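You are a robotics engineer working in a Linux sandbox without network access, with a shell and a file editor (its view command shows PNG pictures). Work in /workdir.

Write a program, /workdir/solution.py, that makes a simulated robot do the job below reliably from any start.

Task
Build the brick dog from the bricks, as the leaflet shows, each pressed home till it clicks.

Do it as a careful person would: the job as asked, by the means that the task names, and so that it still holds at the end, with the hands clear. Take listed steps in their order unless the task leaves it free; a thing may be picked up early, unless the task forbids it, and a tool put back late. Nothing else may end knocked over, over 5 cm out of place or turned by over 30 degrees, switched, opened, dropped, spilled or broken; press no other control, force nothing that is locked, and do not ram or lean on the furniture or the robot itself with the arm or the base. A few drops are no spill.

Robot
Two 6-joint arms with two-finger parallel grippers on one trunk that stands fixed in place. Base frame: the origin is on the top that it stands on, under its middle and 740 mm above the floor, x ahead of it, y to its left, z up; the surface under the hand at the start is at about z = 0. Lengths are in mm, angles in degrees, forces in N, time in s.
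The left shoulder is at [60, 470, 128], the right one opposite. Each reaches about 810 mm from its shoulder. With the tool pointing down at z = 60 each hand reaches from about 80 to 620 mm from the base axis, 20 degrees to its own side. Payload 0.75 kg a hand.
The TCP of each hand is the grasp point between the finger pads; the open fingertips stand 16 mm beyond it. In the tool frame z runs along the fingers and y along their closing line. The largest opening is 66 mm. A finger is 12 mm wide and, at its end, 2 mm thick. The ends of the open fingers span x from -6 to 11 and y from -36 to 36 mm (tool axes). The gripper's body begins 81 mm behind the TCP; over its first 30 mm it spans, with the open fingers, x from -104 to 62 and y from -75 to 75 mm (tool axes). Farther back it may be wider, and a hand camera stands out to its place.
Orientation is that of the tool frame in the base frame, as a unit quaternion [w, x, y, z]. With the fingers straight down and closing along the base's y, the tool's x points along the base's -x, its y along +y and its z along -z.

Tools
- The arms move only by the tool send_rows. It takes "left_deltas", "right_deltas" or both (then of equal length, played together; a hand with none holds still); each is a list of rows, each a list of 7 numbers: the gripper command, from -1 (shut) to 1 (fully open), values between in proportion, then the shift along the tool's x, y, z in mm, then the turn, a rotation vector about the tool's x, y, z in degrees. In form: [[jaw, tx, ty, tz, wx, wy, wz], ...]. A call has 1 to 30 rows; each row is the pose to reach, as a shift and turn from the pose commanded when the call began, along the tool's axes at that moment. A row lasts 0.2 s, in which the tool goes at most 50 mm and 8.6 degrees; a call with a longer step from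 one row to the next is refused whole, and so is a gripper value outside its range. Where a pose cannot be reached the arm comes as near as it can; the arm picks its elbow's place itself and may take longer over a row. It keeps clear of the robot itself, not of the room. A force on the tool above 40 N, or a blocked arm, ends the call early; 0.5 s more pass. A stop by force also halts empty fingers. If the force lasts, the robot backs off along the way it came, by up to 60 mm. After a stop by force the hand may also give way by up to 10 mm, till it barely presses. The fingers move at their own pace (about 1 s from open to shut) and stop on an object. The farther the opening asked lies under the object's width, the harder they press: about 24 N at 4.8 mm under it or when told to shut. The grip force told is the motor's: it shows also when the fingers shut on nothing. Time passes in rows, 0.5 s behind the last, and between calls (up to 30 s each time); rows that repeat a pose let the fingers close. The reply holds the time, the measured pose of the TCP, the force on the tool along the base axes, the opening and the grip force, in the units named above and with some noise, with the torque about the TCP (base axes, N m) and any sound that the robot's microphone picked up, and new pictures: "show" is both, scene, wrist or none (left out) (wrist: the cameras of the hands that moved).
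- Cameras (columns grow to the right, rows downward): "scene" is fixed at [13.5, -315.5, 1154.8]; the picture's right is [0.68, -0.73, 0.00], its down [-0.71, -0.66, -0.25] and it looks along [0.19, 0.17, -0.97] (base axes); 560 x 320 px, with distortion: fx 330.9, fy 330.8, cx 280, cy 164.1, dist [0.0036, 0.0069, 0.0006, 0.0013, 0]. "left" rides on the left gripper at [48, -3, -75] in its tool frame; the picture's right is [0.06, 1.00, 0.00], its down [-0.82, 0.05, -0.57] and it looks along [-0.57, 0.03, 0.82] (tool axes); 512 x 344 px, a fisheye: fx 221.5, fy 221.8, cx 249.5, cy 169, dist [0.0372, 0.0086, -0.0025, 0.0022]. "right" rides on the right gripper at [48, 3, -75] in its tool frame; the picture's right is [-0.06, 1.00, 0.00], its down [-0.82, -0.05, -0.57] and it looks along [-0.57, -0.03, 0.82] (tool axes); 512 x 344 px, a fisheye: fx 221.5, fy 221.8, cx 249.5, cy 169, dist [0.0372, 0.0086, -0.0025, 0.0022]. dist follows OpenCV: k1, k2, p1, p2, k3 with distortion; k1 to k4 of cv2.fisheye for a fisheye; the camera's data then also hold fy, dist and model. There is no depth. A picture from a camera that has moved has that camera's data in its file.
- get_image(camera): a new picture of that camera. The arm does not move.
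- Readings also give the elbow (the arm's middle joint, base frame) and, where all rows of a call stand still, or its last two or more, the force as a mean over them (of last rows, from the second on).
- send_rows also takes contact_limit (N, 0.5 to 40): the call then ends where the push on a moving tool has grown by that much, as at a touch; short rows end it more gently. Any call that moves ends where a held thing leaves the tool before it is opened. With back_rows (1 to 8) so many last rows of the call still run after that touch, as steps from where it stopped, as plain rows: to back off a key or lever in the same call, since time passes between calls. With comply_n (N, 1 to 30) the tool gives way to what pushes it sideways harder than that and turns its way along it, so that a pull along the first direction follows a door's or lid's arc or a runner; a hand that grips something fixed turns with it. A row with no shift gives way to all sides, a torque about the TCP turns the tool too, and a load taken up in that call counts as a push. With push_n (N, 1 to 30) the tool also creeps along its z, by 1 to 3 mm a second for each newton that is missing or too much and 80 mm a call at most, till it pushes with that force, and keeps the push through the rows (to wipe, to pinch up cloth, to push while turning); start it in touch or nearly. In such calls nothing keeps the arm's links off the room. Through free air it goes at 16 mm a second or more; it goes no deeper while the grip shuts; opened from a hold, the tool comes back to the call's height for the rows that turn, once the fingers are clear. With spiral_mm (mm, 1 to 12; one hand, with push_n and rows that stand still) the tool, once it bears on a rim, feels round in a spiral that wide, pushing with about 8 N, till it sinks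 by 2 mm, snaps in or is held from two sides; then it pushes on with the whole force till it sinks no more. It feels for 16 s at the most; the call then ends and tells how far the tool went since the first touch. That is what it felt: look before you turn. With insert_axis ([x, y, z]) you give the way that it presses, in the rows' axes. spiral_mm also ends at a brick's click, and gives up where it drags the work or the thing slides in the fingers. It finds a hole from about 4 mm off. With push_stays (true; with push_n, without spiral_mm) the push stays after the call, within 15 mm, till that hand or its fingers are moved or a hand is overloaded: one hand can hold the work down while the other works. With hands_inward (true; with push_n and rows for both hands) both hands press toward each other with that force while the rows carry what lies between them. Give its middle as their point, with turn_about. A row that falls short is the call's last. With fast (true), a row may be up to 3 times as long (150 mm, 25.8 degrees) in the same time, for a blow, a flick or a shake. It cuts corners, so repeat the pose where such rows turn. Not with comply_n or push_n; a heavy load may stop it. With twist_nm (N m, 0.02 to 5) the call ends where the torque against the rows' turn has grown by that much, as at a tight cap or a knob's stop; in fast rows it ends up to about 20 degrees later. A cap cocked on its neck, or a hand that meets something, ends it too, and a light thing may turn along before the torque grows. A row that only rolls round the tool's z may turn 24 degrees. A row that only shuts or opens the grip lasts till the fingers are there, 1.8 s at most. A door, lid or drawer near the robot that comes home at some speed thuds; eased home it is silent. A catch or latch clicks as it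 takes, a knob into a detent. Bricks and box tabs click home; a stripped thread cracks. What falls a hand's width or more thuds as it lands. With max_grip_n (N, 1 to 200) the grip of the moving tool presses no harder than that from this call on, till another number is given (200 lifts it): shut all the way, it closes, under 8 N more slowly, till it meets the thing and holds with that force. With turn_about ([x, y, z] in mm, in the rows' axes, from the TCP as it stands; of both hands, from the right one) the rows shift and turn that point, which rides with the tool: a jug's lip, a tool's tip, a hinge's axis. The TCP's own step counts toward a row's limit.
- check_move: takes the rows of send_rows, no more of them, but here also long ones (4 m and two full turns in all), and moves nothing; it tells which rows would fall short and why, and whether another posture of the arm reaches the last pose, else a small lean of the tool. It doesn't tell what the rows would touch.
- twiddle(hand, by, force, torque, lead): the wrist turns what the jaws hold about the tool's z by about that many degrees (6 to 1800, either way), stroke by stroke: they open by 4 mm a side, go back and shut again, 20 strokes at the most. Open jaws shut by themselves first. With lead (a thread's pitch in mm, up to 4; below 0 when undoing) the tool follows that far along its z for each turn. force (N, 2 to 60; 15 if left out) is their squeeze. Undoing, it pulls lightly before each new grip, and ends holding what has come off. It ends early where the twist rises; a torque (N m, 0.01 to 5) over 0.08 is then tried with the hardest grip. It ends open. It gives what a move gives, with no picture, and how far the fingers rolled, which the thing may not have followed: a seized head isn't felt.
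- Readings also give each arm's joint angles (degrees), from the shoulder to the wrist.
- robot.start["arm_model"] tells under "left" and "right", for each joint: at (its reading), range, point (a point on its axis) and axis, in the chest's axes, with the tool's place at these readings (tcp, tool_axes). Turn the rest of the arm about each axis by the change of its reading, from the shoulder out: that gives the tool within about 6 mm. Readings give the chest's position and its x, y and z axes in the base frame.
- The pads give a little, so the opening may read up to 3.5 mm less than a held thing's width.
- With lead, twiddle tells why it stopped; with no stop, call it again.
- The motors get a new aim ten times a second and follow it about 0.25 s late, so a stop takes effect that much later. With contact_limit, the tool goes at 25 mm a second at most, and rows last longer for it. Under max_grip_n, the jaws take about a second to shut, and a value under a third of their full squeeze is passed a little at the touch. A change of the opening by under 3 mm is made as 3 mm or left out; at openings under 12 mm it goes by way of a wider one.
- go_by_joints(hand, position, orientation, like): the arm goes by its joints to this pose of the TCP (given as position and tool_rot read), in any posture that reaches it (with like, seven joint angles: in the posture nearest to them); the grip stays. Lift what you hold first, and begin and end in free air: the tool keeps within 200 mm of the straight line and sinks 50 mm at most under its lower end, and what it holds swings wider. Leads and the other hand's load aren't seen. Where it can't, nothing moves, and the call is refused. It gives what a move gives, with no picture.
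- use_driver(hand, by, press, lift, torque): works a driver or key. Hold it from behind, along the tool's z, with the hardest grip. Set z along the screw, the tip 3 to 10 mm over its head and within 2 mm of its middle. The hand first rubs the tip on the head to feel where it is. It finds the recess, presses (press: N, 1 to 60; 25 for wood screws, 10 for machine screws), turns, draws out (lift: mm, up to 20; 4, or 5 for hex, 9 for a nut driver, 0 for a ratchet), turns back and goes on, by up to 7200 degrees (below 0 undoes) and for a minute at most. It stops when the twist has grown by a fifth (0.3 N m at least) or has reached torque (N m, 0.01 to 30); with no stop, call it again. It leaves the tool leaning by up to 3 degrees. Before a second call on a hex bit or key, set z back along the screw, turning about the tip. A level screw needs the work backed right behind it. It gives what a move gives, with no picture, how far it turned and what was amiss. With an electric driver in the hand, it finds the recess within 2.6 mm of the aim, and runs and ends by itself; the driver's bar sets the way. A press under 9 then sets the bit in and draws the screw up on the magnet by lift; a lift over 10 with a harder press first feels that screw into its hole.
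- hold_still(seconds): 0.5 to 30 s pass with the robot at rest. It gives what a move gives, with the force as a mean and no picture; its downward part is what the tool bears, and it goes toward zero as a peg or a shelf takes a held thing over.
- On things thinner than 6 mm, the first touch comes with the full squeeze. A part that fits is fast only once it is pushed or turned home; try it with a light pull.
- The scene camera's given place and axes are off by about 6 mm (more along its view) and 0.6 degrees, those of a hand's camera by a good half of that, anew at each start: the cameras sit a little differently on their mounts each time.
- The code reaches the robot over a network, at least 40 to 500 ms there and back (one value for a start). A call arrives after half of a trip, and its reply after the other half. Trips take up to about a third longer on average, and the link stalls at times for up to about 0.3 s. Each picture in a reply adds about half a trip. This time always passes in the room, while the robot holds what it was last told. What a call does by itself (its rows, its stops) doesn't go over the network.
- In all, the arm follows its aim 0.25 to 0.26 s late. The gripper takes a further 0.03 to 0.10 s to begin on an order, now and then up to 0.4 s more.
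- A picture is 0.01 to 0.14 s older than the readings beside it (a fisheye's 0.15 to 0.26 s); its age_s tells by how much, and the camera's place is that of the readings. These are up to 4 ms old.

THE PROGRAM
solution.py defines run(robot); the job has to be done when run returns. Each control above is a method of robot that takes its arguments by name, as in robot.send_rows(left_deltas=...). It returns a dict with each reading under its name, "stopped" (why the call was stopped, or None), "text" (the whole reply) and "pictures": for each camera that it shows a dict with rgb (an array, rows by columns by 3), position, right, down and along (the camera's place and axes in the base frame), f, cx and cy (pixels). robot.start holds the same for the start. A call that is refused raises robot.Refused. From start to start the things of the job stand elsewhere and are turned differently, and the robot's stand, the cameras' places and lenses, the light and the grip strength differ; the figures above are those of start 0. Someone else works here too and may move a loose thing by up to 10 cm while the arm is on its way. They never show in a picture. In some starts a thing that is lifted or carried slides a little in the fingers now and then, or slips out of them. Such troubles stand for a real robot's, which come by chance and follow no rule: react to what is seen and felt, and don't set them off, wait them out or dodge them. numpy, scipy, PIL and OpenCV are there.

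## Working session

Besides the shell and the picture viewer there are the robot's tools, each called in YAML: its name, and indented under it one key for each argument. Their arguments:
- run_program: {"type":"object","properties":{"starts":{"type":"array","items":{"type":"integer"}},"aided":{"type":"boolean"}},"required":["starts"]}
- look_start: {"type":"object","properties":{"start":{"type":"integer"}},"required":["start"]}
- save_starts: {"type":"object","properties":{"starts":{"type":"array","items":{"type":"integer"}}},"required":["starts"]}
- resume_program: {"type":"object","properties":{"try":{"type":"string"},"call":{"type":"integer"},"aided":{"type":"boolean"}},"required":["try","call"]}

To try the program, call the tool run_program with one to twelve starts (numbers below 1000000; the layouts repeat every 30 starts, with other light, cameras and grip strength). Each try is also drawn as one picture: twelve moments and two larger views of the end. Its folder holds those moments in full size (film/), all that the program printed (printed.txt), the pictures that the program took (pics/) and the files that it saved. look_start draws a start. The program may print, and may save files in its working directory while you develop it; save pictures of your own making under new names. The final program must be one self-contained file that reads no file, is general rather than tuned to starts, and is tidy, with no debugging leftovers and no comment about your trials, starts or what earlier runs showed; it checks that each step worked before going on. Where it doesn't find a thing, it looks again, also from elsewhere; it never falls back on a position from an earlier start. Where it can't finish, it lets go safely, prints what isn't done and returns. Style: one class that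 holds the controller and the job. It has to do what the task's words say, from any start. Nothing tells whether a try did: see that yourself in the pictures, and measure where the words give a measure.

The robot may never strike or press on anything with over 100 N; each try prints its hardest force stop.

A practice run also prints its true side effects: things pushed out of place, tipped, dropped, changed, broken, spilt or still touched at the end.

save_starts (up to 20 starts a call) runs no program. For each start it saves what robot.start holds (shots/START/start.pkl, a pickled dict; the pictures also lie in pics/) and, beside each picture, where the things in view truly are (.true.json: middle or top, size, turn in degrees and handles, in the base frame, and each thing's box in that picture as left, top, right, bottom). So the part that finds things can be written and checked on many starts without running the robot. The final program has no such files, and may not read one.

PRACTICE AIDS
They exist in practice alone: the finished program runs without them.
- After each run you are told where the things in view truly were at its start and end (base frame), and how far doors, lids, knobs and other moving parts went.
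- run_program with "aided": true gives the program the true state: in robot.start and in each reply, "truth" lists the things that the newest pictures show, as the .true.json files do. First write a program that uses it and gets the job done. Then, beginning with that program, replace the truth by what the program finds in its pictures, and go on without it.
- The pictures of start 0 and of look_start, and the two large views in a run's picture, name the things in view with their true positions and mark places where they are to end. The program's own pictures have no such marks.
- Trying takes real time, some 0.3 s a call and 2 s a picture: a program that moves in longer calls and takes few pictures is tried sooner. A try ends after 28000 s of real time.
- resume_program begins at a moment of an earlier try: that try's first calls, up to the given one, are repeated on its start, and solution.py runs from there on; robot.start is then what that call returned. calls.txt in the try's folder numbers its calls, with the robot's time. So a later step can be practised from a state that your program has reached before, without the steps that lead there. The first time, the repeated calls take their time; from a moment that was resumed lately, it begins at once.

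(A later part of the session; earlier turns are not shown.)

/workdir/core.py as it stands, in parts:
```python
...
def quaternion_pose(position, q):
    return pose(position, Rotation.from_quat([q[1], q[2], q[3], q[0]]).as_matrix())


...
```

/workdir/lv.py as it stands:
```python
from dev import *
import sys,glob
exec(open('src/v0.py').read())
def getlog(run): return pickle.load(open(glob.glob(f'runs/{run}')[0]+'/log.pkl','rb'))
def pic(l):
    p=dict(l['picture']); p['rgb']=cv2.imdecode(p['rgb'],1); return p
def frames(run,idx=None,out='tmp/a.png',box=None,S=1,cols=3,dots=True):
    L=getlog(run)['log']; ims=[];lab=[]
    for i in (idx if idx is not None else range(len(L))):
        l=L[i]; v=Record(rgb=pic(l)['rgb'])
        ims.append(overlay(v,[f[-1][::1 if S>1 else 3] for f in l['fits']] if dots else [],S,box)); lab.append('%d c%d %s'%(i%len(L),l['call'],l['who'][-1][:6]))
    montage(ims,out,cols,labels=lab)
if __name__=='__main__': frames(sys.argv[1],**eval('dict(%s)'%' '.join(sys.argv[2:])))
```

```bash
cd /workdir; sed -n 268,489p src/j0.py
```

```text
        if distances(others + self.fixtures()[1:], apply(place, UP[None] * 6)).min() < (0 if thing.known else 11):
            return True
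        uv = project(view, apply(inverse(view.camera) @ place, box_surface([(-8, 8), (-8, 8), (6, shape(thing.kind).height)], 4)))
        in_view = sample(view.usable * (view.hidden == 0).astype(np.uint8), uv, cv2.INTER_NEAREST).all()
        if thing.noticed or not in_view or not is_below(view, place[:3, 3]):
            return False
        return sample(view.colour[CHANNEL['wood']], uv).mean() > 0.8

    def may_be_brick(self, view, centre):
        near = min(np.linalg.norm((centre - arm.chain.shoulder)[:2]) for arm in self.arms)
        within = centre[0] > -70 and centre[1] > -790 and near < 760
        return within and is_below(view, centre) and distances(self.fixtures(), centre[None]).min() > 3

    def note_blob(self, arm, view, blob):
        """Matches a patch of colour with a loose brick, and votes on which kind it is."""
        centre, whole = blob.point, blob.cut < 0.05
        if not self.may_be_brick(view, centre) or (whole and blob.area < SMALLEST_AREA):
            return
        thing = min((t for t in self.loose if family(t.kind) == blob.colours and not (whole and t.fresh)),
                    key=lambda t: self.gap_to(t, centre), default=None)
        if thing is None or self.gap_to(thing, centre) > (28 if whole and thing.known and not thing.askew else 45):
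            thing = self.new_thing(next(k for k in KINDS if KINDS[k][0] in blob.colours and KINDS[k][1] < 4), pose(centre))
            self.loose.append(thing)
        thing.noticed = True
        if not whole or thing.askew:
            return
        upright = np.sqrt(np.diag(self.prediction(arm, thing).S)[2:5]) + [1, 0.5, 0.5]
        guesses = identify(view, blob, self.covers(arm, inverse(view.camera)), (5, 5, *upright, 5))
        thing.detail = max(thing.detail, blob.detail)
        thing.misfits = {kind: min(misfit, thing.misfits.get(kind, np.inf)) for kind, misfit in blob.misfits.items()}
        for kind in {g.kind for g in guesses}:
            lag = guesses[0].score - max(g.score for g in guesses if g.kind == kind)
            thing.votes[kind] = thing.votes.get(kind, 0) + blob.detail ** 4 * np.exp(-2 * lag)
        best = next((g for g in guesses if g.kind == max(thing.votes, key=thing.votes.get)), None)
        if best is None:
            return
        offset = self.state[thing.slots[2]] - heading(best.place)
        place = best.place @ flat(0, 0, 0, offset - wrap(offset, symmetry(best.kind)))
        if not thing.known or thing.kind != best.kind:
            thing.kind, thing.parts, thing.known = best.kind, [(shape(best.kind), UPRIGHT)], True
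            self.set_place(thing, place)
        fit = self.measure(arm, view, thing, inverse(view.camera) @ place)
        thing.fresh = fit.count > 0 and self.update(arm, view, thing, fit)

    # Room to move

    def fixtures(self):
        """The table, the camera's pole, the arms' bases, the walls and the leaflet."""
        solids = [TABLE, solid(UPRIGHT, (POLE, POLE), 2000, POLE), solid(UPRIGHT, (48, 48), 50, 48)]
        for arm in self.arms:
            solids += [solid(flat(*arm.chain.shoulder[:2], 0, yaw), (100, 41), 15) for yaw in (0, 45, 90, 135)]
            solids += [solid(flat(*arm.chain.shoulder[:2], 0, 0), (r, r), top, r) for r, top in ((66, 70), (52, 170))]
        return solids + self.walls + [leaflet_solid(*foot) for foot in self.feet]

    def solids_of(self, thing):
        return [body for s, part in thing.parts for body in part_solids(s, self.place_of(thing) @ part)]

    def obstacles(self, skip=None, later=()):
        """Everything that the hand has to stay clear of, with the given steps already built."""
        things = [thing for thing in self.loose if thing is not skip and thing.detail > 0] + [self.dog] * bool(self.dog)
        solids = [body for thing in things for body in self.solids_of(thing)]
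        solids += [body for step in later for body in part_solids(shape(step.kind), self.place_of(self.dog) @ step.site)]
        return solids + self.fixtures()

    def elbow_room(self, arm, q):
        return distances([TABLE] + self.walls, elbow_of(arm.chain, q)[None]).min() - ELBOW

    def joints_for(self, arm, target, seed=None):
        """Joints that truly bring the hand to a pose, or None if it is too far or the pole or a wall is in the arm's way."""
        errors = self.state[arm.slots]
        target = inverse(from_twist(errors[14:])) @ target @ inverse(from_twist(errors[8:14]))
        span = apply(target, -WRIST * UP) - arm.chain.shoulder
        links = arm.chain.shoulder[:2] + np.linspace(0, 1, 25)[:, None] * span[:2]
        if np.linalg.norm(span) > STRETCH or np.linalg.norm(links, axis=1).min() < POLE + 48:
            return None
        bent = solve_joints(arm.chain, target, seed)
        if bent is None:
            return None
        q = bent - errors[:6]
        q += bent - bend(arm.chain, q, errors)
        within = (q > arm.chain.limits[:, 0] + 2.5).all() and (q < arm.chain.limits[:, 1] - 2.5).all()
        return q if within and self.elbow_room(arm, q) > 0 else None

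    def over(self, arm, tool, height):
        """A pose so far above another. Near the arm's base it also lies farther out along the fingers' pads,
        as far as the walls leave room."""
        out, along = (tool[:3, 3] - arm.chain.shoulder) * [1, 1, 0], unit(np.cross(tool[:3, 1], UP))
        for slant in (0.7, 0.35, 0, -0.35) if np.linalg.norm(out) < 175 else ():
            rise = UP + slant * np.sign(along @ out) * along
            if clearance([TABLE] + self.walls, pose(80 * rise) @ tool, hand_points(OPENING)) > 0:
                return pose(height * rise) @ tool
        return raised(tool, height)

    def allowed(self, arm, target, heights=(0,)):
        """Near its own base, asks whether the arm may go to a pose and so far above it, with a little to spare."""
        inward = (arm.chain.shoulder - target[:3, 3]) * [1, 1, 0]
        for height in heights if np.linalg.norm(inward) < 215 else ():
            q = self.joints_for(arm, pose(3 * unit(inward)) @ self.over(arm, target, height))
            if q is None:
                return False
            row = to_twist(inverse(forward(arm.chain, arm.command)[0]) @ forward(arm.chain, q)[0])
            reply = self.listen(self.robot.check_move(**{arm.hand + '_deltas': [[arm.jaw, *row.tolist()]]}))
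            if 'no clear posture' in reply['text']:
                return False
        return True

    def reach(self, arm, target, seed=None, pivot=None):
        """Joints for the target, leaning about the pivot as far as the arm's length or its elbow makes it necessary."""
        pivot = target[:3, 3] if pivot is None else pivot
        outward = unit((pivot - arm.chain.shoulder) * [1, 1, 0])
        for lean in sorted(range(45, -25, -3), key=abs):
            q = self.joints_for(arm, turned_about(target, pivot, turn(*np.cross(outward, UP) * lean)), seed)
            if q is not None:
                return q
        raise Setback('a pose is out of reach')

    # Moving

    def play(self, arm, path, show=False):
        """Sends joint poses as rows. Returns False if the call was cut short."""
        for first in range(0, len(path), MOST_ROWS):
            part = path[first:first + MOST_ROWS]
            back = inverse(forward(arm.chain, arm.command)[0])
            rows = [[arm.jaw, *to_twist(back @ forward(arm.chain, q)[0]).tolist()] for q in part]
            pictures = 'wrist' if show and first + MOST_ROWS >= len(path) else 'none'
            reply = self.robot.send_rows(**{arm.hand + '_deltas': rows}, show=pictures)
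            self.read(reply)
            arm.command, arm.parked = part[-1].copy(), False
            if reply['stopped'] or 'out of reach' in reply['text']:
                arm.command, arm.exact = arm.q.copy(), False
                if arm.held and 'left the tool' in reply['text']:
                    self.lose(arm)
                    raise Setback('the brick has slipped out of the fingers')
                return False
        return True

    def synchronise(self, arm):
        """After a stop the commanded pose is known only roughly; a move by joints sets it anew."""
        q = arm.q + resting_lead(arm.chain, arm.q)
        T = forward(arm.chain, q)[0]
        x, y, z, w = Rotation.from_matrix(T[:3, :3]).as_quat().tolist()
        self.read(self.robot.go_by_joints(hand=arm.hand, position=T[:3, 3].tolist(), orientation=[w, x, y, z],
                                          like=np.insert(q, 2, 0).tolist()))
        arm.command, arm.exact = q, True

    def has_strayed(self, arm, q):
        """Near its force limit the robot may take the measured pose for its command, and doesn't always say so."""
        gap = pose_gap(forward(arm.chain, q)[0], arm.reading)
        strayed = np.linalg.norm(gap[:3]) > 20 or np.linalg.norm(gap[3:]) > 3.5
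        if strayed:
            arm.command, arm.exact = arm.q + resting_lead(arm.chain, arm.q), False
        return strayed

    def follow(self, arm, waypoints, pace=35.0, show=False):
        """Goes through joint poses, at so many mm a row."""
        path = [arm.command]
        for last, q in zip([arm.q] + waypoints, waypoints):
            path += joint_path(arm.chain, path[-1], q + resting_lead(arm.chain, q, np.sign(last[1] - q[1])), pace)
        arm.lead = resting_lead(arm.chain, waypoints[-1], -1)
        if not self.play(arm, path[1:] + path[-1:], show):
            raise Setback('a move was stopped')
        if arm.exact and self.has_strayed(arm, waypoints[-1]):
            raise Setback('the arm is not where it was sent')

    def load_points(self, arm):
        points = hand_points(max(arm.width, (arm.jaw + 1) * OPENING / 2))
        return np.vstack([points, apply(arm.grip, brick_points(arm.held.kind))]) if arm.held else points

    def via(self, arm, q, height, nearest=0, farthest=999, ahead=-999):
        """The pose of q, raised to a height, drawn ahead of the pole and to a distance from the shoulder, if that can be."""
        T = self.tool(arm, q)
        point = np.maximum(T[:3, 3], (ahead, -999, height))
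        out = (point - arm.chain.shoulder) * [1, 1, 0]
        point += unit(out) * (np.clip(np.linalg.norm(out), nearest, farthest) - np.linalg.norm(out))
        try:
            return self.reach(arm, pose(point, T[:3, :3]), q)
        except Setback:
            return q

    def route(self, arm, goal):
        """The lowest way to the goal with room to spare, so that whatever slips falls only a little."""
        def room(q):
            return np.r_[rooms(solids, self.tool(arm, q), points), self.elbow_room(arm, q) + 10]

        def shortfalls(waypoints, wanted):
            path = [q for a, b in zip(waypoints, waypoints[1:]) for q in joint_path(arm.chain, a, b, 25)] + waypoints[-1:]
            least = np.min([room(q) for q in path], 0)
            return (wanted - least).max(), (np.minimum(wanted, 3) - least).max()
        solids, points, best = self.obstacles(), self.load_points(arm), None
        at_ends = [np.minimum(room(q) - 2, 20) for q in (arm.q, goal)]
        on_high = np.minimum(np.min([room(self.via(arm, q, 200)) for q in (arm.q, goal)], 0) - 2, 20)
        for height in (65, 90, 120, 150, 180, 210, 240):
            up, back = ([q] + [self.via(arm, q, h) for h in (height / 2 + 10, height)] for q in (arm.q, goal))
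            ends = shortfalls(up, at_ends[0]), shortfalls(back, at_ends[1])
            for bounds in ((200,), (230, 420), (230, 520, 170), (280, 320)):
                across = [up[-1]] + [self.via(arm, q, height, *bounds) for q in (arm.q, goal)] + [back[-1]]
                short, danger = np.max([*ends, shortfalls(across, on_high)], 0)
                if best is None or short + 3 * max(danger, 0) < best.cost - 1:
                    best = Record(cost=short + 3 * max(danger, 0), danger=danger, waypoints=up[1:] + across[1:3] + back[::-1])
                if best.cost <= 1:
                    return best.waypoints
        if best.danger > 5:
            raise Setback('there is no free way')
        return best.waypoints

    def travel(self, arm, goal, show=True):
        for other in self.arms:
            if other is not arm:
                self.park(other)
        self.go(arm, goal, show)

    def go(self, arm, goal, show=False):
        self.follow(arm, self.route(arm, goal), 28.0 if arm.held else 40.0, show and arm.exact)
        if not arm.exact:
            self.synchronise(arm)
            self.follow(arm, [goal], show=show)

    def park(self, arm):
        if not arm.parked:
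            self.go(arm, self.reach(arm, down(280, 450 * arm.side, 230, 0)))
            arm.parked = True
```

```bash
cd /workdir; sed -n 1,160p src/j1.py; grep -n "POLE" src/g0.py src/k0.py src/v0.py src/d0.py | head; ls runs/055_start129; sed -n 228,240p runs/055_start129/calls.txt | cut -c1-200
```

```text
    # Searching

    def survey(self):
        """Looks over the whole table with both hands."""
        views, self.surveys = [], self.surveys + 1
        if self.surveys > MOST_SURVEYS:
            raise Defeat('a piece is nowhere to be seen')
        for arm in self.arms[::-1]:
            for row, y in enumerate(SURVEY_ROWS[arm.hand]):
                for x, pitch in SURVEY_VIEWS[::-1 if row % 2 else 1]:
                    self.travel(arm, self.reach(arm, down(x, y, 230, 0) @ pose(rotation=turn(y=-pitch))))
                    views.append((self.scan(arm), arm.q))
        for view, q in views:
            view.camera = self.tool(view.arm, q) @ view.arm.mount
        self.feet = list(sheet_feet([view for view, _ in views]))
        self.walls = wall_solids(*table_corner([view for view, _ in views]))
        self.loose = [t for t in self.loose if t.askew or distances(self.fixtures(), apply(self.place_of(t), UP[None] * 6)).min() > 0]

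    def viewpoints(self, centre, heights, twist, arms):
        """Arms and their joints with the hand free over a point."""
        solids = self.obstacles()
        for arm, height, offset in product(arms, heights, (0, 45, -45, 90, -90, 135, -135, 180)):
            bearing = np.degrees(np.arctan2(*(centre - arm.chain.shoulder)[1::-1]))
            try:
                q = self.reach(arm, down(*centre[:2], height, bearing + offset + twist) @ pose((-10, 0, 0)), pivot=centre)
            except Setback:
                continue
            if clearance(solids, self.tool(arm, q), self.load_points(arm)) > 12 and self.allowed(arm, self.tool(arm, q)):
                yield arm, q

    def look_at(self, centre, heights, twist=0, arms=None):
        """Takes a hand over a point and scans from there. Returns the view, or None if no hand gets there."""
        arms = arms or sorted(self.arms, key=lambda arm: np.linalg.norm(centre - arm.chain.shoulder))
        for arm, q in islice(self.viewpoints(centre, heights, twist, arms), 3):
            try:
                self.travel(arm, q)
                return self.scan(arm)
            except Setback:
                self.withdraw(arm)
        return None

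    def find(self, kind):
        """Loose bricks of a kind. Looks closer, and then everywhere again, as long as there is none."""
        def promise(thing):
            spare = sum(other.known and other.kind == thing.kind for other in self.loose) > needed.count(thing.kind)
            doubt = thing.known * (3 if spare else -3 * thing.detail ** 2) - 2.5 * thing.looks
            return doubt - thing.misfits.get(kind, 5 if thing.misfits else 3.5) - self.gap_to(thing, middle) / 300
        needed, middle = [step.kind for step in self.steps[len(self.dog.parts) - 1:]], self.place_of(self.dog)[:3, 3]
        for least in (-6, -9):
            for _ in range(25):
                found = [thing for thing in self.loose if thing.known and thing.kind == kind]
                if found:
                    return found
                doubtful = max((thing for thing in self.loose if family(thing.kind) == family(kind)), key=promise, default=None)
                if doubtful is None or promise(doubtful) < least:
                    break
                doubtful.looks += 1
                self.look_at(self.place_of(doubtful)[:3, 3], (105, 140, 180, 230), 100 * (doubtful.looks - 1))
            if least == -6:
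                self.survey()
        self.note_fall(kind, middle, [])
        raise Setback('the %s stands nowhere on the table' % kind)

    def find_dog(self, arms=None):
        """Looks for the plate where it was last, then everywhere."""
        self.dog_seen = False
        for twist in (0, 120, 240) if self.dog else ():
            if not self.dog_seen:
                self.look_at(self.place_of(self.dog)[:3, 3], (230, 260), twist, arms)
        if not self.dog_seen:
            self.survey()
        if not self.dog_seen:
            raise Setback('the plate is not to be found')

    def note_fall(self, kind, point, others=None, places=()):
        """Notes that a brick lies somewhere near a point, perhaps at one of the places, and which things are not it."""
        others = [thing for thing in self.loose if thing.known] if others is None else others
        self.fallen = Record(kind=kind, point=point * [1, 1, 0], others=others, places=places, ruled_out=[])

    def lose(self, arm):
        self.note_fall(arm.held.kind, self.tool(arm)[:3, 3])
        arm.held = None

    def spot_fallen(self, view, near, radius):
        """Guesses for the fallen brick among the patches of its colour that nothing else accounts for."""
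        kind, dog, guesses = self.fallen.kind, self.place_of(self.dog), []
        others = [thing for thing in self.loose if any(thing is other for other in self.fallen.others)]
        hulls = [apply(self.pose_of(thing), hull_points(thing.kind)) for thing in others]
        view.covered = cv2.dilate(self.hidden(view.arm, view, self.dog.parts[1:]) | shadow_mask(view, hulls), np.ones((5, 5)))
        view.covers = self.covers(view.arm, inverse(view.camera))
        view.covers += [(shape(thing.kind), self.pose_of(thing)) for thing in others if self.gap_to(thing, near) < 100]
        props = self.fixtures()[1:] + [body for thing in others + [self.dog] for body in self.solids_of(thing)]
        for blob in blobs(view, view.covered, self.foot(), sorted({family(kind), (shape(kind).colour,)})):
            centre = blob.point
            if (blob.area < 150 or blob.cut > 0.6 or blob.shares[shape(kind).colour] < 0.12 or not self.may_be_brick(view, centre)
                    or np.linalg.norm((centre - near)[:2]) > radius):
                continue
            levels = {0.0} | {place[2, 3] + s.height + STUD_HEIGHT for s, place in self.dog.parts if distances(
                part_solids(s, dog @ place), on_level(view, blob.centre, place[2, 3] + s.height + 10)).min() < 18}
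            may_lean = len(levels) > 1 or distances(props, centre[None]).min() < shape(kind).half.max() + 8
            rival = max((g.fit.match for g in identify(view, blob, view.covers, (5, 5, 2, 1, 1, 5)) if g.kind != kind), default=0)
            guesses += [g for g in fallen_guesses(view, blob, kind, sorted(levels), may_lean) if g.fit.match > rival - 0.03]
        return guesses

    def confirm(self, guess):
        """Looks at a guess from close by and from three sides. Returns the pose that the pictures bear out best."""
        middle, views, guesses = middle_of(guess), [], [guess]
        for twist in (0, 120, 240):
            view = self.look_at(middle, middle[2] + np.array([85, 115, 150, 190]), twist)
            if view:
                views.append(view)
                guesses += self.spot_fallen(view, middle, 50)
        guesses.sort(key=lambda other: -agreement(views, other))
        guesses = guesses[:1] + [refined(views, other) for other in [guess] + guesses[:15] if views]
        return max(guesses, key=lambda other: agreement(views, other))

    def suspects(self):
        """Guesses for the fallen brick: its likely places, then what shows from high up, near the fall first."""
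        point = self.fallen.point
        yield from (Record(kind=self.fallen.kind, place=place, leans=False) for place in self.fallen.places)
        spots = [np.array([x, y, 0.0]) for x in (130, 290, 450, 600) for y in range(-540, 400, 180)]
        for count, spot in enumerate([point] * 3 + sorted(spots, key=lambda spot: np.linalg.norm(spot - point))):
            view = self.look_at(spot, (170, 200, 230, 260), 120 * count * (count < 3))
            guesses = [g for g in self.spot_fallen(view, spot, 300) if g.fit.match > 0.33] if view else []
            yield from sorted(guesses, key=lambda g: np.linalg.norm(middle_of(g) - point) / 100 - g.score)

    def hunt(self):
        """Finds the brick that fell, however it has come to lie. If no guess is sure, the best one will do."""
        ruled_out, best = self.fallen.ruled_out, Record(worth=2.4, place=None)
        for guess in self.suspects():
            if all(np.linalg.norm((middle_of(guess) - point) * [1, 1, 0.5]) > 25 for point in ruled_out):
                best = max(best, self.confirm(guess), key=lambda other: other.worth)
                ruled_out.append(middle_of(guess))
                if best.worth > 4 and best.match > 0.44:
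                    break
        if best.place is None:
            raise Defeat('the %s is nowhere to be seen' % self.fallen.kind)
        self.adopt(best)

    def adopt(self, guess):
        """Enters the fallen brick as found, on the table or wherever it lies."""
        others, self.fallen, step = self.fallen.others, None, self.next_step()
        self.loose = [thing for thing in self.loose if any(thing is other for other in others)
                      or family(thing.kind) != family(guess.kind) or self.gap_to(thing, middle_of(guess)) > 30]
        site = self.place_of(self.dog) @ step.site
        gaps = [inverse(site @ flat(0, 0, 0, yaw)) @ guess.place for yaw in range(0, 360, symmetry(step.kind))]
        if guess.kind == step.kind and any(is_engaged(lying_of(step.kind, site, gap), 0.3) and gap[2, 3] > -4 for gap in gaps):
            self.dog.parts.append((shape(step.kind), step.site))
            step.is_on = True
            return
        thing = self.new_thing(guess.kind, guess.place)
        thing.known, thing.detail, thing.votes, thing.others = True, 1.0, {guess.kind: 10.0}, others
        if guess.place[2, 2] < 0.997 or guess.place[2, 3] > 5:
            self.set_askew(thing, guess.place)
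        self.loose.append(thing)

    # Planning

    def strain(self, arm, tool, width, solids):
        """How awkward it is to come down to a pose of the hand; infinite if it can't be done."""
src/g0.py:7:LEAFLET_LEAN, POLE, RAIL_HEIGHT, RAIL_DEPTH = 21.0, 27.0, 182.0, 68.0
calls.txt
dev.txt
film
film.png
log.pkl
pics
printed.txt
snaps.pkl
solution.py
228 507.4 s send_rows
229 511.7 s send_rows
230 514.3 s send_rows
231 516.8 s send_rows
232 520.0 s send_rows
233 526.8 s send_rows
234 530.2 s send_rows
235 536.1 s send_rows
236 538.5 s send_rows
237 539.4 s send_rows
238 540.2 s send_rows
239 541.0 s send_rows
240 541.9 s send_rows
```

View /workdir/runs/055_start129/film.png

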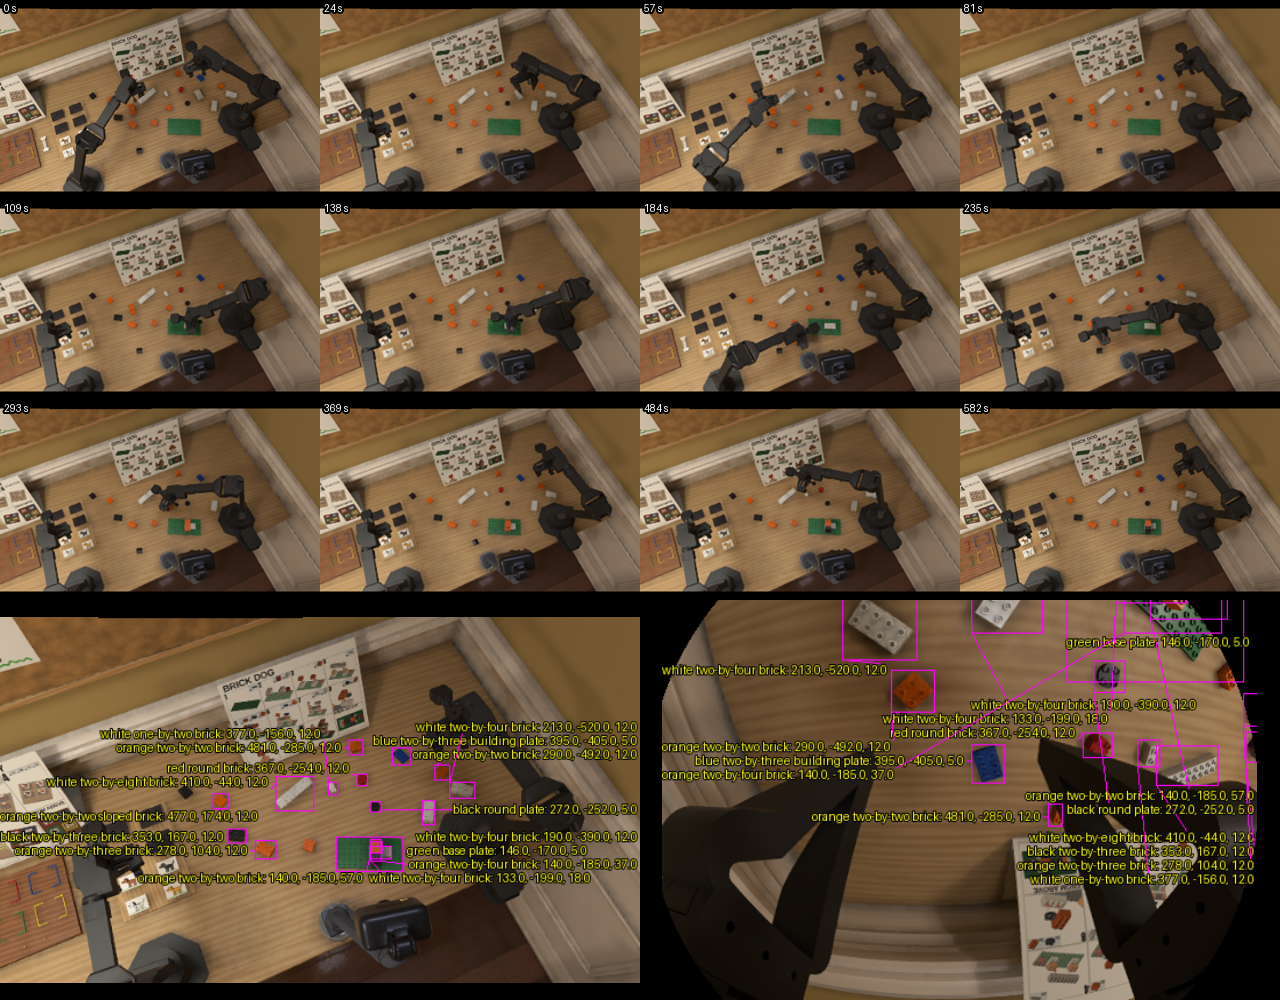

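```bash
cd /workdir; export OMP_NUM_THREADS=1; cat > t62.py <<'E'
from lv import *
import pickle,zlib
np.set_printoptions(suppress=True,precision=1,linewidth=170)
G=getlog('055_start129')
for t in G['loose']:
    if 'black' in t[0]: print(t)
for l in G['log']:
    if 228<=l['call']<=300: print(l['call'],l['hand'],l['q'],l['tool'][:3,3],l['tool'][:3,2],l['tool'][:3,0],l['who'][-2:])
E
python t62.py | cut -c1-250; tail -n 22 runs/055_start129/dev.txt | cut -c1-200; grep -n "black slope" runs/055_start129/dev.txt | head -5 | cut -c1-200;  grep -n "plan black slope" runs/051_start129/dev.txt | head -5 | cut -c1-200
```

```text
('black 2x3', True, [358.2, 165.4, 59.4], np.float64(1.26), {'black 2x3': np.float64(11.14), 'black slope': np.float64(0.09)})
('black round', True, [274.7, -255.8, -2.5], np.float64(1.35), {'black round': np.float64(9.3)})
228 right [-19.4 -29.3 141.6   3.4  70.5   2.3] [ 226.8 -526.9  106.2] [ 0. -0. -1.] [-0.9  0.3 -0. ] ['look_at', 'scan']
229 right [ 60.7  -4.1 119.5   3.3  67.7   0.8] [ 200.1 -200.   102.9] [-0. -0. -1.] [-0.5 -0.9  0. ] ['look_at', 'scan']
230 right [ 60.4 -15.5 130.8   3.   67.4   1.2] [ 172.9 -252.5  104.6] [ 0.  0. -1.] [-0.5 -0.9 -0. ] ['look_at', 'scan']
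231 right [ 73.2 -21.7 136.1   2.9  68.1   0.5] [ 114.1 -260.7  104.9] [ 0.  0. -1.] [-0.2 -1.  -0. ] ['look_at', 'scan']
232 right [74.2 15.6 92.5  2.9 74.6  1.9] [163.2 -61.5 107.2] [ 0.  0. -1.] [-0.2 -1.  -0. ] ['look_at', 'scan']
234 right [102.9  -8.6 144.2  39.4   4.8 144.8] [ -34.2 -123.1   72.9] [-0.2  0.7 -0.7] [-0.2  0.7  0.7] ['look_at', 'scan']
[260 559]   reply ["right hand out of reach, approached as far as the arm can: row 1 (row 1: the arm would meet the robot's body; short by 9.0 mm and 0.0 degrees)"]
[260 559] SETBACK a move was stopped
[261 560]   reply ["right hand out of reach, approached as far as the arm can: row 1 (row 1: the arm would meet the robot's body; short by 8.0 mm and 0.0 degrees)"]
[261 560] SETBACK a move was stopped
[262 560]   reply ["right hand out of reach, approached as far as the arm can: row 1 (row 1: the arm would meet the robot's body; short by 9.0 mm and 0.0 degrees)"]
[262 560] SETBACK a move was stopped
[263 561]   reply ["right hand out of reach, approached as far as the arm can: row 1 (row 1: the arm would meet the robot's body; short by 8.0 mm and 0.0 degrees)"]
[263 561] SETBACK a move was stopped
[264 562]   reply ["right hand out of reach, approached as far as the arm can: row 1 (row 1: the arm would meet the robot's body; short by 7.0 mm and 0.0 degrees)"]
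[264 562] SETBACK a move was stopped
[265 563]   reply ["right hand out of reach, approached as far as the arm can: row 1 (row 1: the arm would meet the robot's body; short by 8.0 mm and 0.0 degrees)"]
[265 563] SETBACK a move was stopped
[266 564]   reply ["right hand out of reach, approached as far as the arm can: row 1 (row 1: the arm would meet the robot's body; short by 9.0 mm and 0.0 degrees)"]
[266 564] SETBACK a move was stopped
[267 564]   reply ["right hand out of reach, approached as far as the arm can: row 1 (row 1: the arm would meet the robot's body; short by 8.0 mm and 0.0 degrees)"]
[267 564] SETBACK a move was stopped
[268 565]   reply ["right hand out of reach, approached as far as the arm can: row 1 (row 1: the arm would meet the robot's body; short by 9.0 mm and 0.0 degrees)"]
[268 565] SETBACK a move was stopped
[269 566]   reply ["right hand out of reach, approached as far as the arm can: row 1 (row 1: the arm would meet the robot's body; short by 8.0 mm and 0.0 degrees)"]
[269 566] SETBACK a move was stopped
[270 567]   reply ["right hand out of reach, approached as far as the arm can: row 2 (row 2: the arm would meet the robot's body; short by 8.0 mm and 0.0 degrees)"]
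[270 567] SETBACK a move was stopped
25:[156 328] plan black slope [124.63 123.14 -16.36] left cost 0.0/0.0 (0, 0, 0, 0) 
27:[164 350] put down black slope 
29:[169 363] plan black slope [129.85  20.58 -90.17] right cost 0.2/0.0 (180, 0, 0, 0) 
40:[212 453] DONE 3 black slope pushes 1 pops 0 asks 15
110:[701 1372] plan black slope [120.86 126.73 -15.88] left cost 0.0/0.0 (0, 0, 0, 0) 
113:[715 1410] plan black slope [ 150.25    1.46 -119.97] right cost 0.1/0.0 (180, 0, 0, 0) 
123:[766 1517] plan black slope [ 551.08  265.78 -159.68] left cost 0.5/0.4 (180, 0, -8, 0) 
128:[780 1556] plan black slope [211.02  -0.31  89.83] right cost 0.0/0.0 (0, 0, 0, 0) 
```

```bash
cd /workdir; cat mkres.py; cat > tmp/probe129.py <<'E'

def run(robot):
    np.set_printoptions(suppress=True,precision=1,linewidth=170)
    s=robot.start
    r=robot.hold_still(seconds=0.5)
    T=quaternion_pose(r['right_position'],r['right_tool_rot']); print(T[:3],r['right_joint angles'],r['right_elbow'],r['left_position'])
    for name,d in dict(up=(0,0,30),down=(0,0,-20),ahead=(30,0,0),back=(-30,0,0),left=(0,30,0),right=(0,-30,0)).items():
        row=[1,*(T[:3,:3].T@np.array(d,float)).tolist(),0,0,0]
        print(name,robot.check_move(right_deltas=[row])['text'][:330].replace('\n',' | '))
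    robot.get_image(camera='scene')
E
cat core.py tmp/probe129.py > solution.py
```

```text
import sys,pickle,base64
run,call,tail=sys.argv[1],int(sys.argv[2]),sys.argv[3] if len(sys.argv)>3 else None
S=pickle.load(open('runs/%s/snaps.pkl'%run,'rb')); c=max(k for k in S if k<=call); print('snap',c,sorted(S)[-12:])
open('tmp/res_tail.py','w').write('\nRESUME=%r\n'%base64.b64encode(S[c]).decode()+(open(tail).read() if tail else ''))
```

resume_program:
  try: "055_start129"
  call: 236
  aided: true

```text
start 129: the program ran to its end; ended at 541 s after 8 calls; force stops 0; side effects: none; picture: runs/056_start129/film.png
truly, at the start (base frame, mm): green base plate middle [145.0, -168.0, 5.0], turned -116.0 degrees; white two-by-four brick middle [190.0, -390.0, 12.0], turned -33.0 degrees; white two-by-four brick middle [293.0, -339.0, 12.0], turned 1.0 degrees; red round brick middle [367.0, -254.0, 12.0], turned 73.0 degrees; orange two-by-two brick middle [289.0, -136.0, 12.0], turned 123.0 degrees; orange two-by-two brick middle [481.0, -285.0, 12.0], turned -95.0 degrees; white two-by-eight brick middle [410.0, -44.0, 12.0], turned -71.0 degrees; orange two-by-two brick middle [290.0, -492.0, 12.0], turned 128.0 degrees; black two-by-three brick middle [353.0, 167.0, 12.0], turned -121.0 degrees; orange two-by-three brick middle [278.0, 104.0, 12.0], turned -140.0 degrees; orange two-by-two sloped brick middle [477.0, 174.0, 12.0], turned -149.0 degrees; blue two-by-three building plate middle [395.0, -405.0, 5.0], turned -164.0 degrees; white one-by-two brick middle [377.0, -156.0, 12.0], turned 0.0 degrees; white two-by-four brick middle [213.0, -520.0, 12.0], turned 48.0 degrees; orange two-by-four brick middle [367.0, 72.0, 12.0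], turned 176.0 degrees; black round plate middle [272.0, -252.0, 5.0], turned -92.0 degrees
truly, at the end (base frame, mm): green base plate middle [146.0, -170.0, 5.0], turned -115.0 degrees; white two-by-four brick middle [190.0, -390.0, 12.0], turned -33.0 degrees; white two-by-four brick middle [133.0, -199.0, 18.0], turned 65.0 degrees; red round brick middle [367.0, -254.0, 12.0], turned 73.0 degrees; orange two-by-two brick middle [140.0, -185.0, 57.0], turned 155.0 degrees; orange two-by-two brick middle [481.0, -285.0, 12.0], turned -95.0 degrees; white two-by-eight brick middle [410.0, -44.0, 12.0], turned -71.0 degrees; orange two-by-two brick middle [290.0, -492.0, 12.0], turned 128.0 degrees; black two-by-three brick middle [353.0, 167.0, 12.0], turned -121.0 degrees; orange two-by-three brick middle [278.0, 104.0, 12.0], turned -140.0 degrees; orange two-by-two sloped brick middle [477.0, 174.0, 12.0], turned -149.0 degrees; blue two-by-three building plate middle [395.0, -405.0, 5.0], turned -164.0 degrees; white one-by-two brick middle [377.0, -156.0, 12.0], turned 0.0 degrees; white two-by-four brick middle [213.0, -520.0, 12.0], turned 48.0 degrees; orange two-by-four brick middle [140.0, -185.0, 37.0], turned -25.0 degrees; black round plate middle [272.0, -252.0, 5.0], turned -92.0 degrees
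[[   0.2   -1.    -0.   -47.6]
 [  -1.    -0.2   -0.1 -140.2]
 [   0.1    0.    -1.   104. ]] [106.4, 4.3, 0.0, 109.2, 3.0, 69.6, 1.9] [37.0, -391.8, 423.0] [275.5, 448.5, 221.7]
up right hand would fall short: row 1 (row 1: the arm would meet the robot's body; short by 31.0 mm and 0.0 degrees; no clear posture reaches the last pose from here; it does with the tool turned by [4.0, -15.0, 1.0] degrees about the base axes)
down every row is in reach
ahead right hand would fall short: row 1 (row 1: the arm would meet the robot's body; short by 30.0 mm and 0.0 degrees; no clear posture reaches the last pose from here; it does with the tool turned by [4.0, -15.0, 1.0] degrees about the base axes)
back every row is in reach
left right hand would fall short: row 1 (row 1: the arm would meet the robot's body; short by 30.0 mm and 0.0 degrees; no clear posture reaches the last pose from here; it does with the tool turned by [4.0, -15.0, 1.0] degrees about the base axes)
right every row is in reach
```

```bash
cd /workdir; export OMP_NUM_THREADS=1; grep -n "SURVEYED" runs/055_start129/dev.txt runs/051_start129/dev.txt; sed -n '/DONE 16/,$p' runs/051_start129/dev.txt | head -8 | cut -c1-140; sed -n 96,267p src/j0.py; grep -n "def leaflet_solid" -A8 src/g0.py
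```

```text
runs/055_start129/dev.txt:1:[26 76] SURVEYED known 16 unknown 11 foot 540.0
runs/051_start129/dev.txt:1:[26 75] SURVEYED known 16 unknown 11 foot 538.0
[766 1517] DONE 16 black slope pushes 2 pops 2 asks 63
[766 1517] plan black slope [ 551.08  265.78 -159.68] left cost 0.5/0.4 (180, 0, -8, 0) 
[774 1541]   grip 0.53 166 [ 0.14  0.13 -1.37 -0.06 -0.39  0.28]
[774 1541] put down black slope 
[776 1547]   grip 0.49 166 [ 0.21  0.01 -0.32 -0.12  2.28 -0.06]
[780 1556]   at [210.39  -5.55  57.98]
[780 1556] plan black slope [211.02  -0.31  89.83] right cost 0.0/0.0 (0, 0, 0, 0) 
[798 1605]   lying aside 0.80 above 2.62 [0.51 0.61 2.58 0.22 0.31 0.52] F 0.0 n 2 m 0.49 0.46

    def place_of(self, thing):
        """The thing's frame on the table."""
        x, y, yaw = self.state[thing.slots]
        return flat(x, y, 0, yaw)

    def pose_of(self, thing):
        """The brick's own frame, which differs from its place only where it lies askew."""
        return self.place_of(thing) @ thing.parts[0][1]

    def set_place(self, thing, place, spread=15.0):
        self.state[thing.slots] = [*place[:2, 3], heading(place)]
        self.cov[thing.slots], self.cov[:, thing.slots] = 0, 0
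        self.cov[thing.slots, thing.slots] = spread ** 2

    def set_askew(self, thing, T):
        T = raised(T, max(0, -apply(T, hull_points(thing.kind))[:, 2].min()))
        self.set_place(thing, pose(apply(T, mass_centre(thing.kind))), 1.0)
        thing.askew, thing.parts = True, [(shape(thing.kind), inverse(self.place_of(thing)) @ T)]

    def new_thing(self, kind, place):
        thing = Record(kind=kind, parts=[(shape(kind), UPRIGHT)], slots=self.add_state(np.zeros(3), 1), askew=False,
                       known=False, fresh=False, noticed=False, votes={}, misfits={}, detail=0.0, looks=0, banned=set())
        self.set_place(thing, place)
        return thing

    def forget(self, thing):
        self.loose = [other for other in self.loose if other is not thing]

    def gap_to(self, thing, point):
        return np.linalg.norm(self.state[thing.slots[:2]] - point[:2])

    def prediction(self, arm, thing):
        """Where the camera should see the thing, and how that depends on the belief."""
        def seen(x):
            return inverse(true_tool(arm.chain, arm.q, x[:20]) @ arm.mount) @ flat(x[20], x[21], 0, x[22])
        slots = np.r_[arm.slots, thing.slots]
        T = seen(self.state[slots])
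        A = slopes(lambda x: to_twist(inverse(T) @ seen(x)), self.state[slots])
        return Record(T=T, A=A, slots=slots, S=A @ self.cov[np.ix_(slots, slots)] @ A.T)

    def update(self, arm, view, thing, fit):
        """Takes in a fitted pose. One far from the belief means that the thing was moved."""
        if thing.askew:
            self.set_askew(thing, view.camera @ fit.T @ thing.parts[0][1])
            return True
        before = self.state.copy(), self.cov.copy()
        for _ in range(2):
            expected = self.prediction(arm, thing)
            S = expected.S + 2 * np.linalg.inv(fit.H) + SIGHT_NOISE
            surprise = to_twist(inverse(expected.T) @ fit.free)
            if surprise @ np.linalg.solve(S, surprise) < 36:
                gain = self.cov[:, expected.slots] @ expected.A.T @ np.linalg.inv(S)
                self.state += gain @ surprise
                self.cov -= gain @ S @ gain.T
                view.camera = self.tool(arm) @ arm.mount
                thing.seen = view.camera @ fit.T
                return True
            self.set_place(thing, view.camera @ fit.T)
        self.state, self.cov = before
        return False

    # Seeing

    def look(self, arm):
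        picture = self.pictures.pop(arm.hand, None) or self.listen(self.robot.get_image(camera=arm.hand))['pictures'][arm.hand]
        return make_view(picture, self.tool(arm) @ arm.mount)

    def firm_parts(self, thing):
        """The parts whose places are sure: of the dog, only those that have clicked."""
        return thing.parts[:max(self.joints, 0) + 1]

    def covers(self, arm, T, thing=None):
        """What may hide a thing whose pose in the camera's frame is T, in the thing's frame."""
        tool = inverse(T) @ inverse(arm.mount)
        covers = finger_covers(tool, arm.width)
        if arm.held and arm.held is not thing:
            covers.append((shape(arm.held.kind), tool @ arm.grip))
        if self.dog and self.dog is thing:
            covers += thing.parts[len(self.firm_parts(thing)):]
        elif self.dog:
            dog = tool @ inverse(self.tool(arm)) @ self.place_of(self.dog)
            covers += [(s, dog @ place) for s, place in self.dog.parts[1:]]
        return covers

    def measure(self, arm, view, thing, T, slack=None):
        """Fits the thing from the pose T in the camera's frame; with slack (mm), also from where its colours lie."""
        upright = np.sqrt(np.diag(self.prediction(arm, thing).S)[2:5]) + [0.7, 0.4, 0.4] + 1.5 * thing.askew
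        starts, parts = [T], self.firm_parts(thing)
        if slack is not None:
            starts.append(fit_borders(view, T, parts, self.covers(arm, T, thing), (slack, slack, *upright, slack)).T)
        fits = [fit_edges(view, start, parts, self.covers(arm, start, thing), (5, 5, *upright, 5)) for start in starts]
        return max(fits, key=lambda fit: fit.match)

    def sight(self, arm, view, thing, looseness=0.1):
        """Finds a known thing near its believed place."""
        self.cov[thing.slots, thing.slots] += looseness ** 2
        expected = self.prediction(arm, thing)
        fit = self.measure(arm, view, thing, expected.T, 4 + 2 * np.sqrt(expected.S[0, 0] + expected.S[1, 1]))
        least = 40 if thing is not self.dog else 150 if fit.match > 0.5 else 300
        return fit.match > 0.35 and fit.count > least and self.update(arm, view, thing, fit)

    def check_grip(self, arm, view):
        """Measures how the brick sits in the fingers. It can slide and turn only between the pads."""
        if arm.width < arm.held.width - 6:
            self.lose(arm)
            raise Setback('the brick has left the fingers')
        s = shape(arm.held.kind)
        centre = pose(apply(arm.grip, UP * s.height / 2))
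        parts = [(s, inverse(centre) @ arm.grip)]

        def fit_from(x, z, tilt, give):
            guess = centre @ pose((x, 0, z), turn(y=tilt))
            spread = (4 * give, 1, 4 * give, 1, 6 * give, 4 if s.form == 'round' else 1)
            T = inverse(arm.mount) @ guess
            return fit_edges(view, T, parts, self.covers(arm, T, arm.held), spread)
        best = fit_from(0, 0, 0, 0.3)
        for wanted, margin, tilts in ((arm.held.match - 0.05, 0.025, (0, -12, 12)), (0.37, 0.1, range(-84, 85, 14))):
            if best.match < wanted:
                fits = [fit_from(x, z, tilt, 1) for x, z, tilt in product((0, -4, 4), (0, -3, 4), tilts)]
                other = max(fits, key=lambda fit: fit.match * (fit.count > 0.6 * best.count))
                best = other if other.match > best.match + margin else best
        arm.grip, arm.held.match = arm.mount @ best.T @ parts[0][1], best.match
        return best

    def hidden(self, arm, view, parts=()):
        """The pixels behind the fingers, the held brick and the given parts of the dog."""
        tool = self.tool(arm)
        hulls = [apply(tool, hull) for hull in finger_hulls(arm.width)]
        if arm.held:
            hulls.append(apply(tool @ arm.grip, hull_points(arm.held.kind)))
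        return shadow_mask(view, hulls + [apply(self.place_of(self.dog) @ place, hull_points(s.kind)) for s, place in parts])

    def spot_dog(self, arm, view, looseness=0.1):
        """Finds the plate with what is built on it, near its believed place or anywhere in the picture."""
        if self.dog and is_below(view, self.place_of(self.dog)[:3, 3]) and self.sight(arm, view, self.dog, looseness):
            return True
        guess = plate_guess(view, self.hidden(arm, view))
        if guess is None or guess.share < 0.3 or not is_below(view, np.array([guess.x, guess.y])):
            return False
        dog = self.dog or self.new_thing('base', flat(guess.x, guess.y, 0, guess.yaw))
        known = self.state[dog.slots[2]]
        yaw = known + wrap(guess.yaw - known, 180)
        fits = [self.measure(arm, view, dog, inverse(view.camera) @ flat(guess.x, guess.y, 0, yaw + half), 15)
                for half in (0, 180)[:len(dog.parts)]]
        fit = max(fits, key=lambda fit: fit.match)
        if fit.match > 0.35 and fit.count > 600 and self.update(arm, view, dog, fit):
            self.dog = dog
            return True
        return False

    def foot(self):
        """The x of the leaflet's foot, once a survey has found it."""
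        return self.feet[0][0] if self.feet else None

    def scan(self, arm):
        """Takes a picture and brings the list of loose bricks up to date."""
        view = self.look(arm)
        self.dog_seen |= self.spot_dog(arm, view)
        view.arm, view.hidden = arm, self.hidden(arm, view, self.dog.parts if self.dog else ())
        for thing in self.loose:
            thing.fresh = thing.noticed = False
        for blob in sorted(blobs(view, view.hidden, self.foot()), key=lambda blob: blob.cut):
            self.note_blob(arm, view, blob)
        self.loose = [thing for thing in self.loose if thing.fresh or thing.askew or not self.is_gone(view, thing)]
        return view

    def is_gone(self, view, thing):
        """Whether something else stands in a brick's place, or bare table shows there."""
        place = self.place_of(thing)
        others = [body for other in self.loose if other is not thing and (other.fresh or other.known > thing.known)
                  for body in self.solids_of(other)]
60:def leaflet_solid(x, y_from, y_to):
61-    foot = pose((x - 3, (y_from + y_to) / 2, 0), turn(y=LEAFLET_LEAN))
62-    return solid(foot @ pose((100, 0, 0)), (100, (y_to - y_from) / 2 + 5), 300)
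63-
64-def wall_solids(x, y):
65-    """The walls beyond the table's corner, each with its rail that juts out over the table."""
66-    faces = [pose((x, y, RAIL_HEIGHT), turn(z=yaw) @ turn(y=-90)) for yaw in (0, -90)]
67-    return [body for face in faces for body in (solid(face, (3000, 3000), 25), solid(face, (35, 3000), RAIL_DEPTH))]
68-
```

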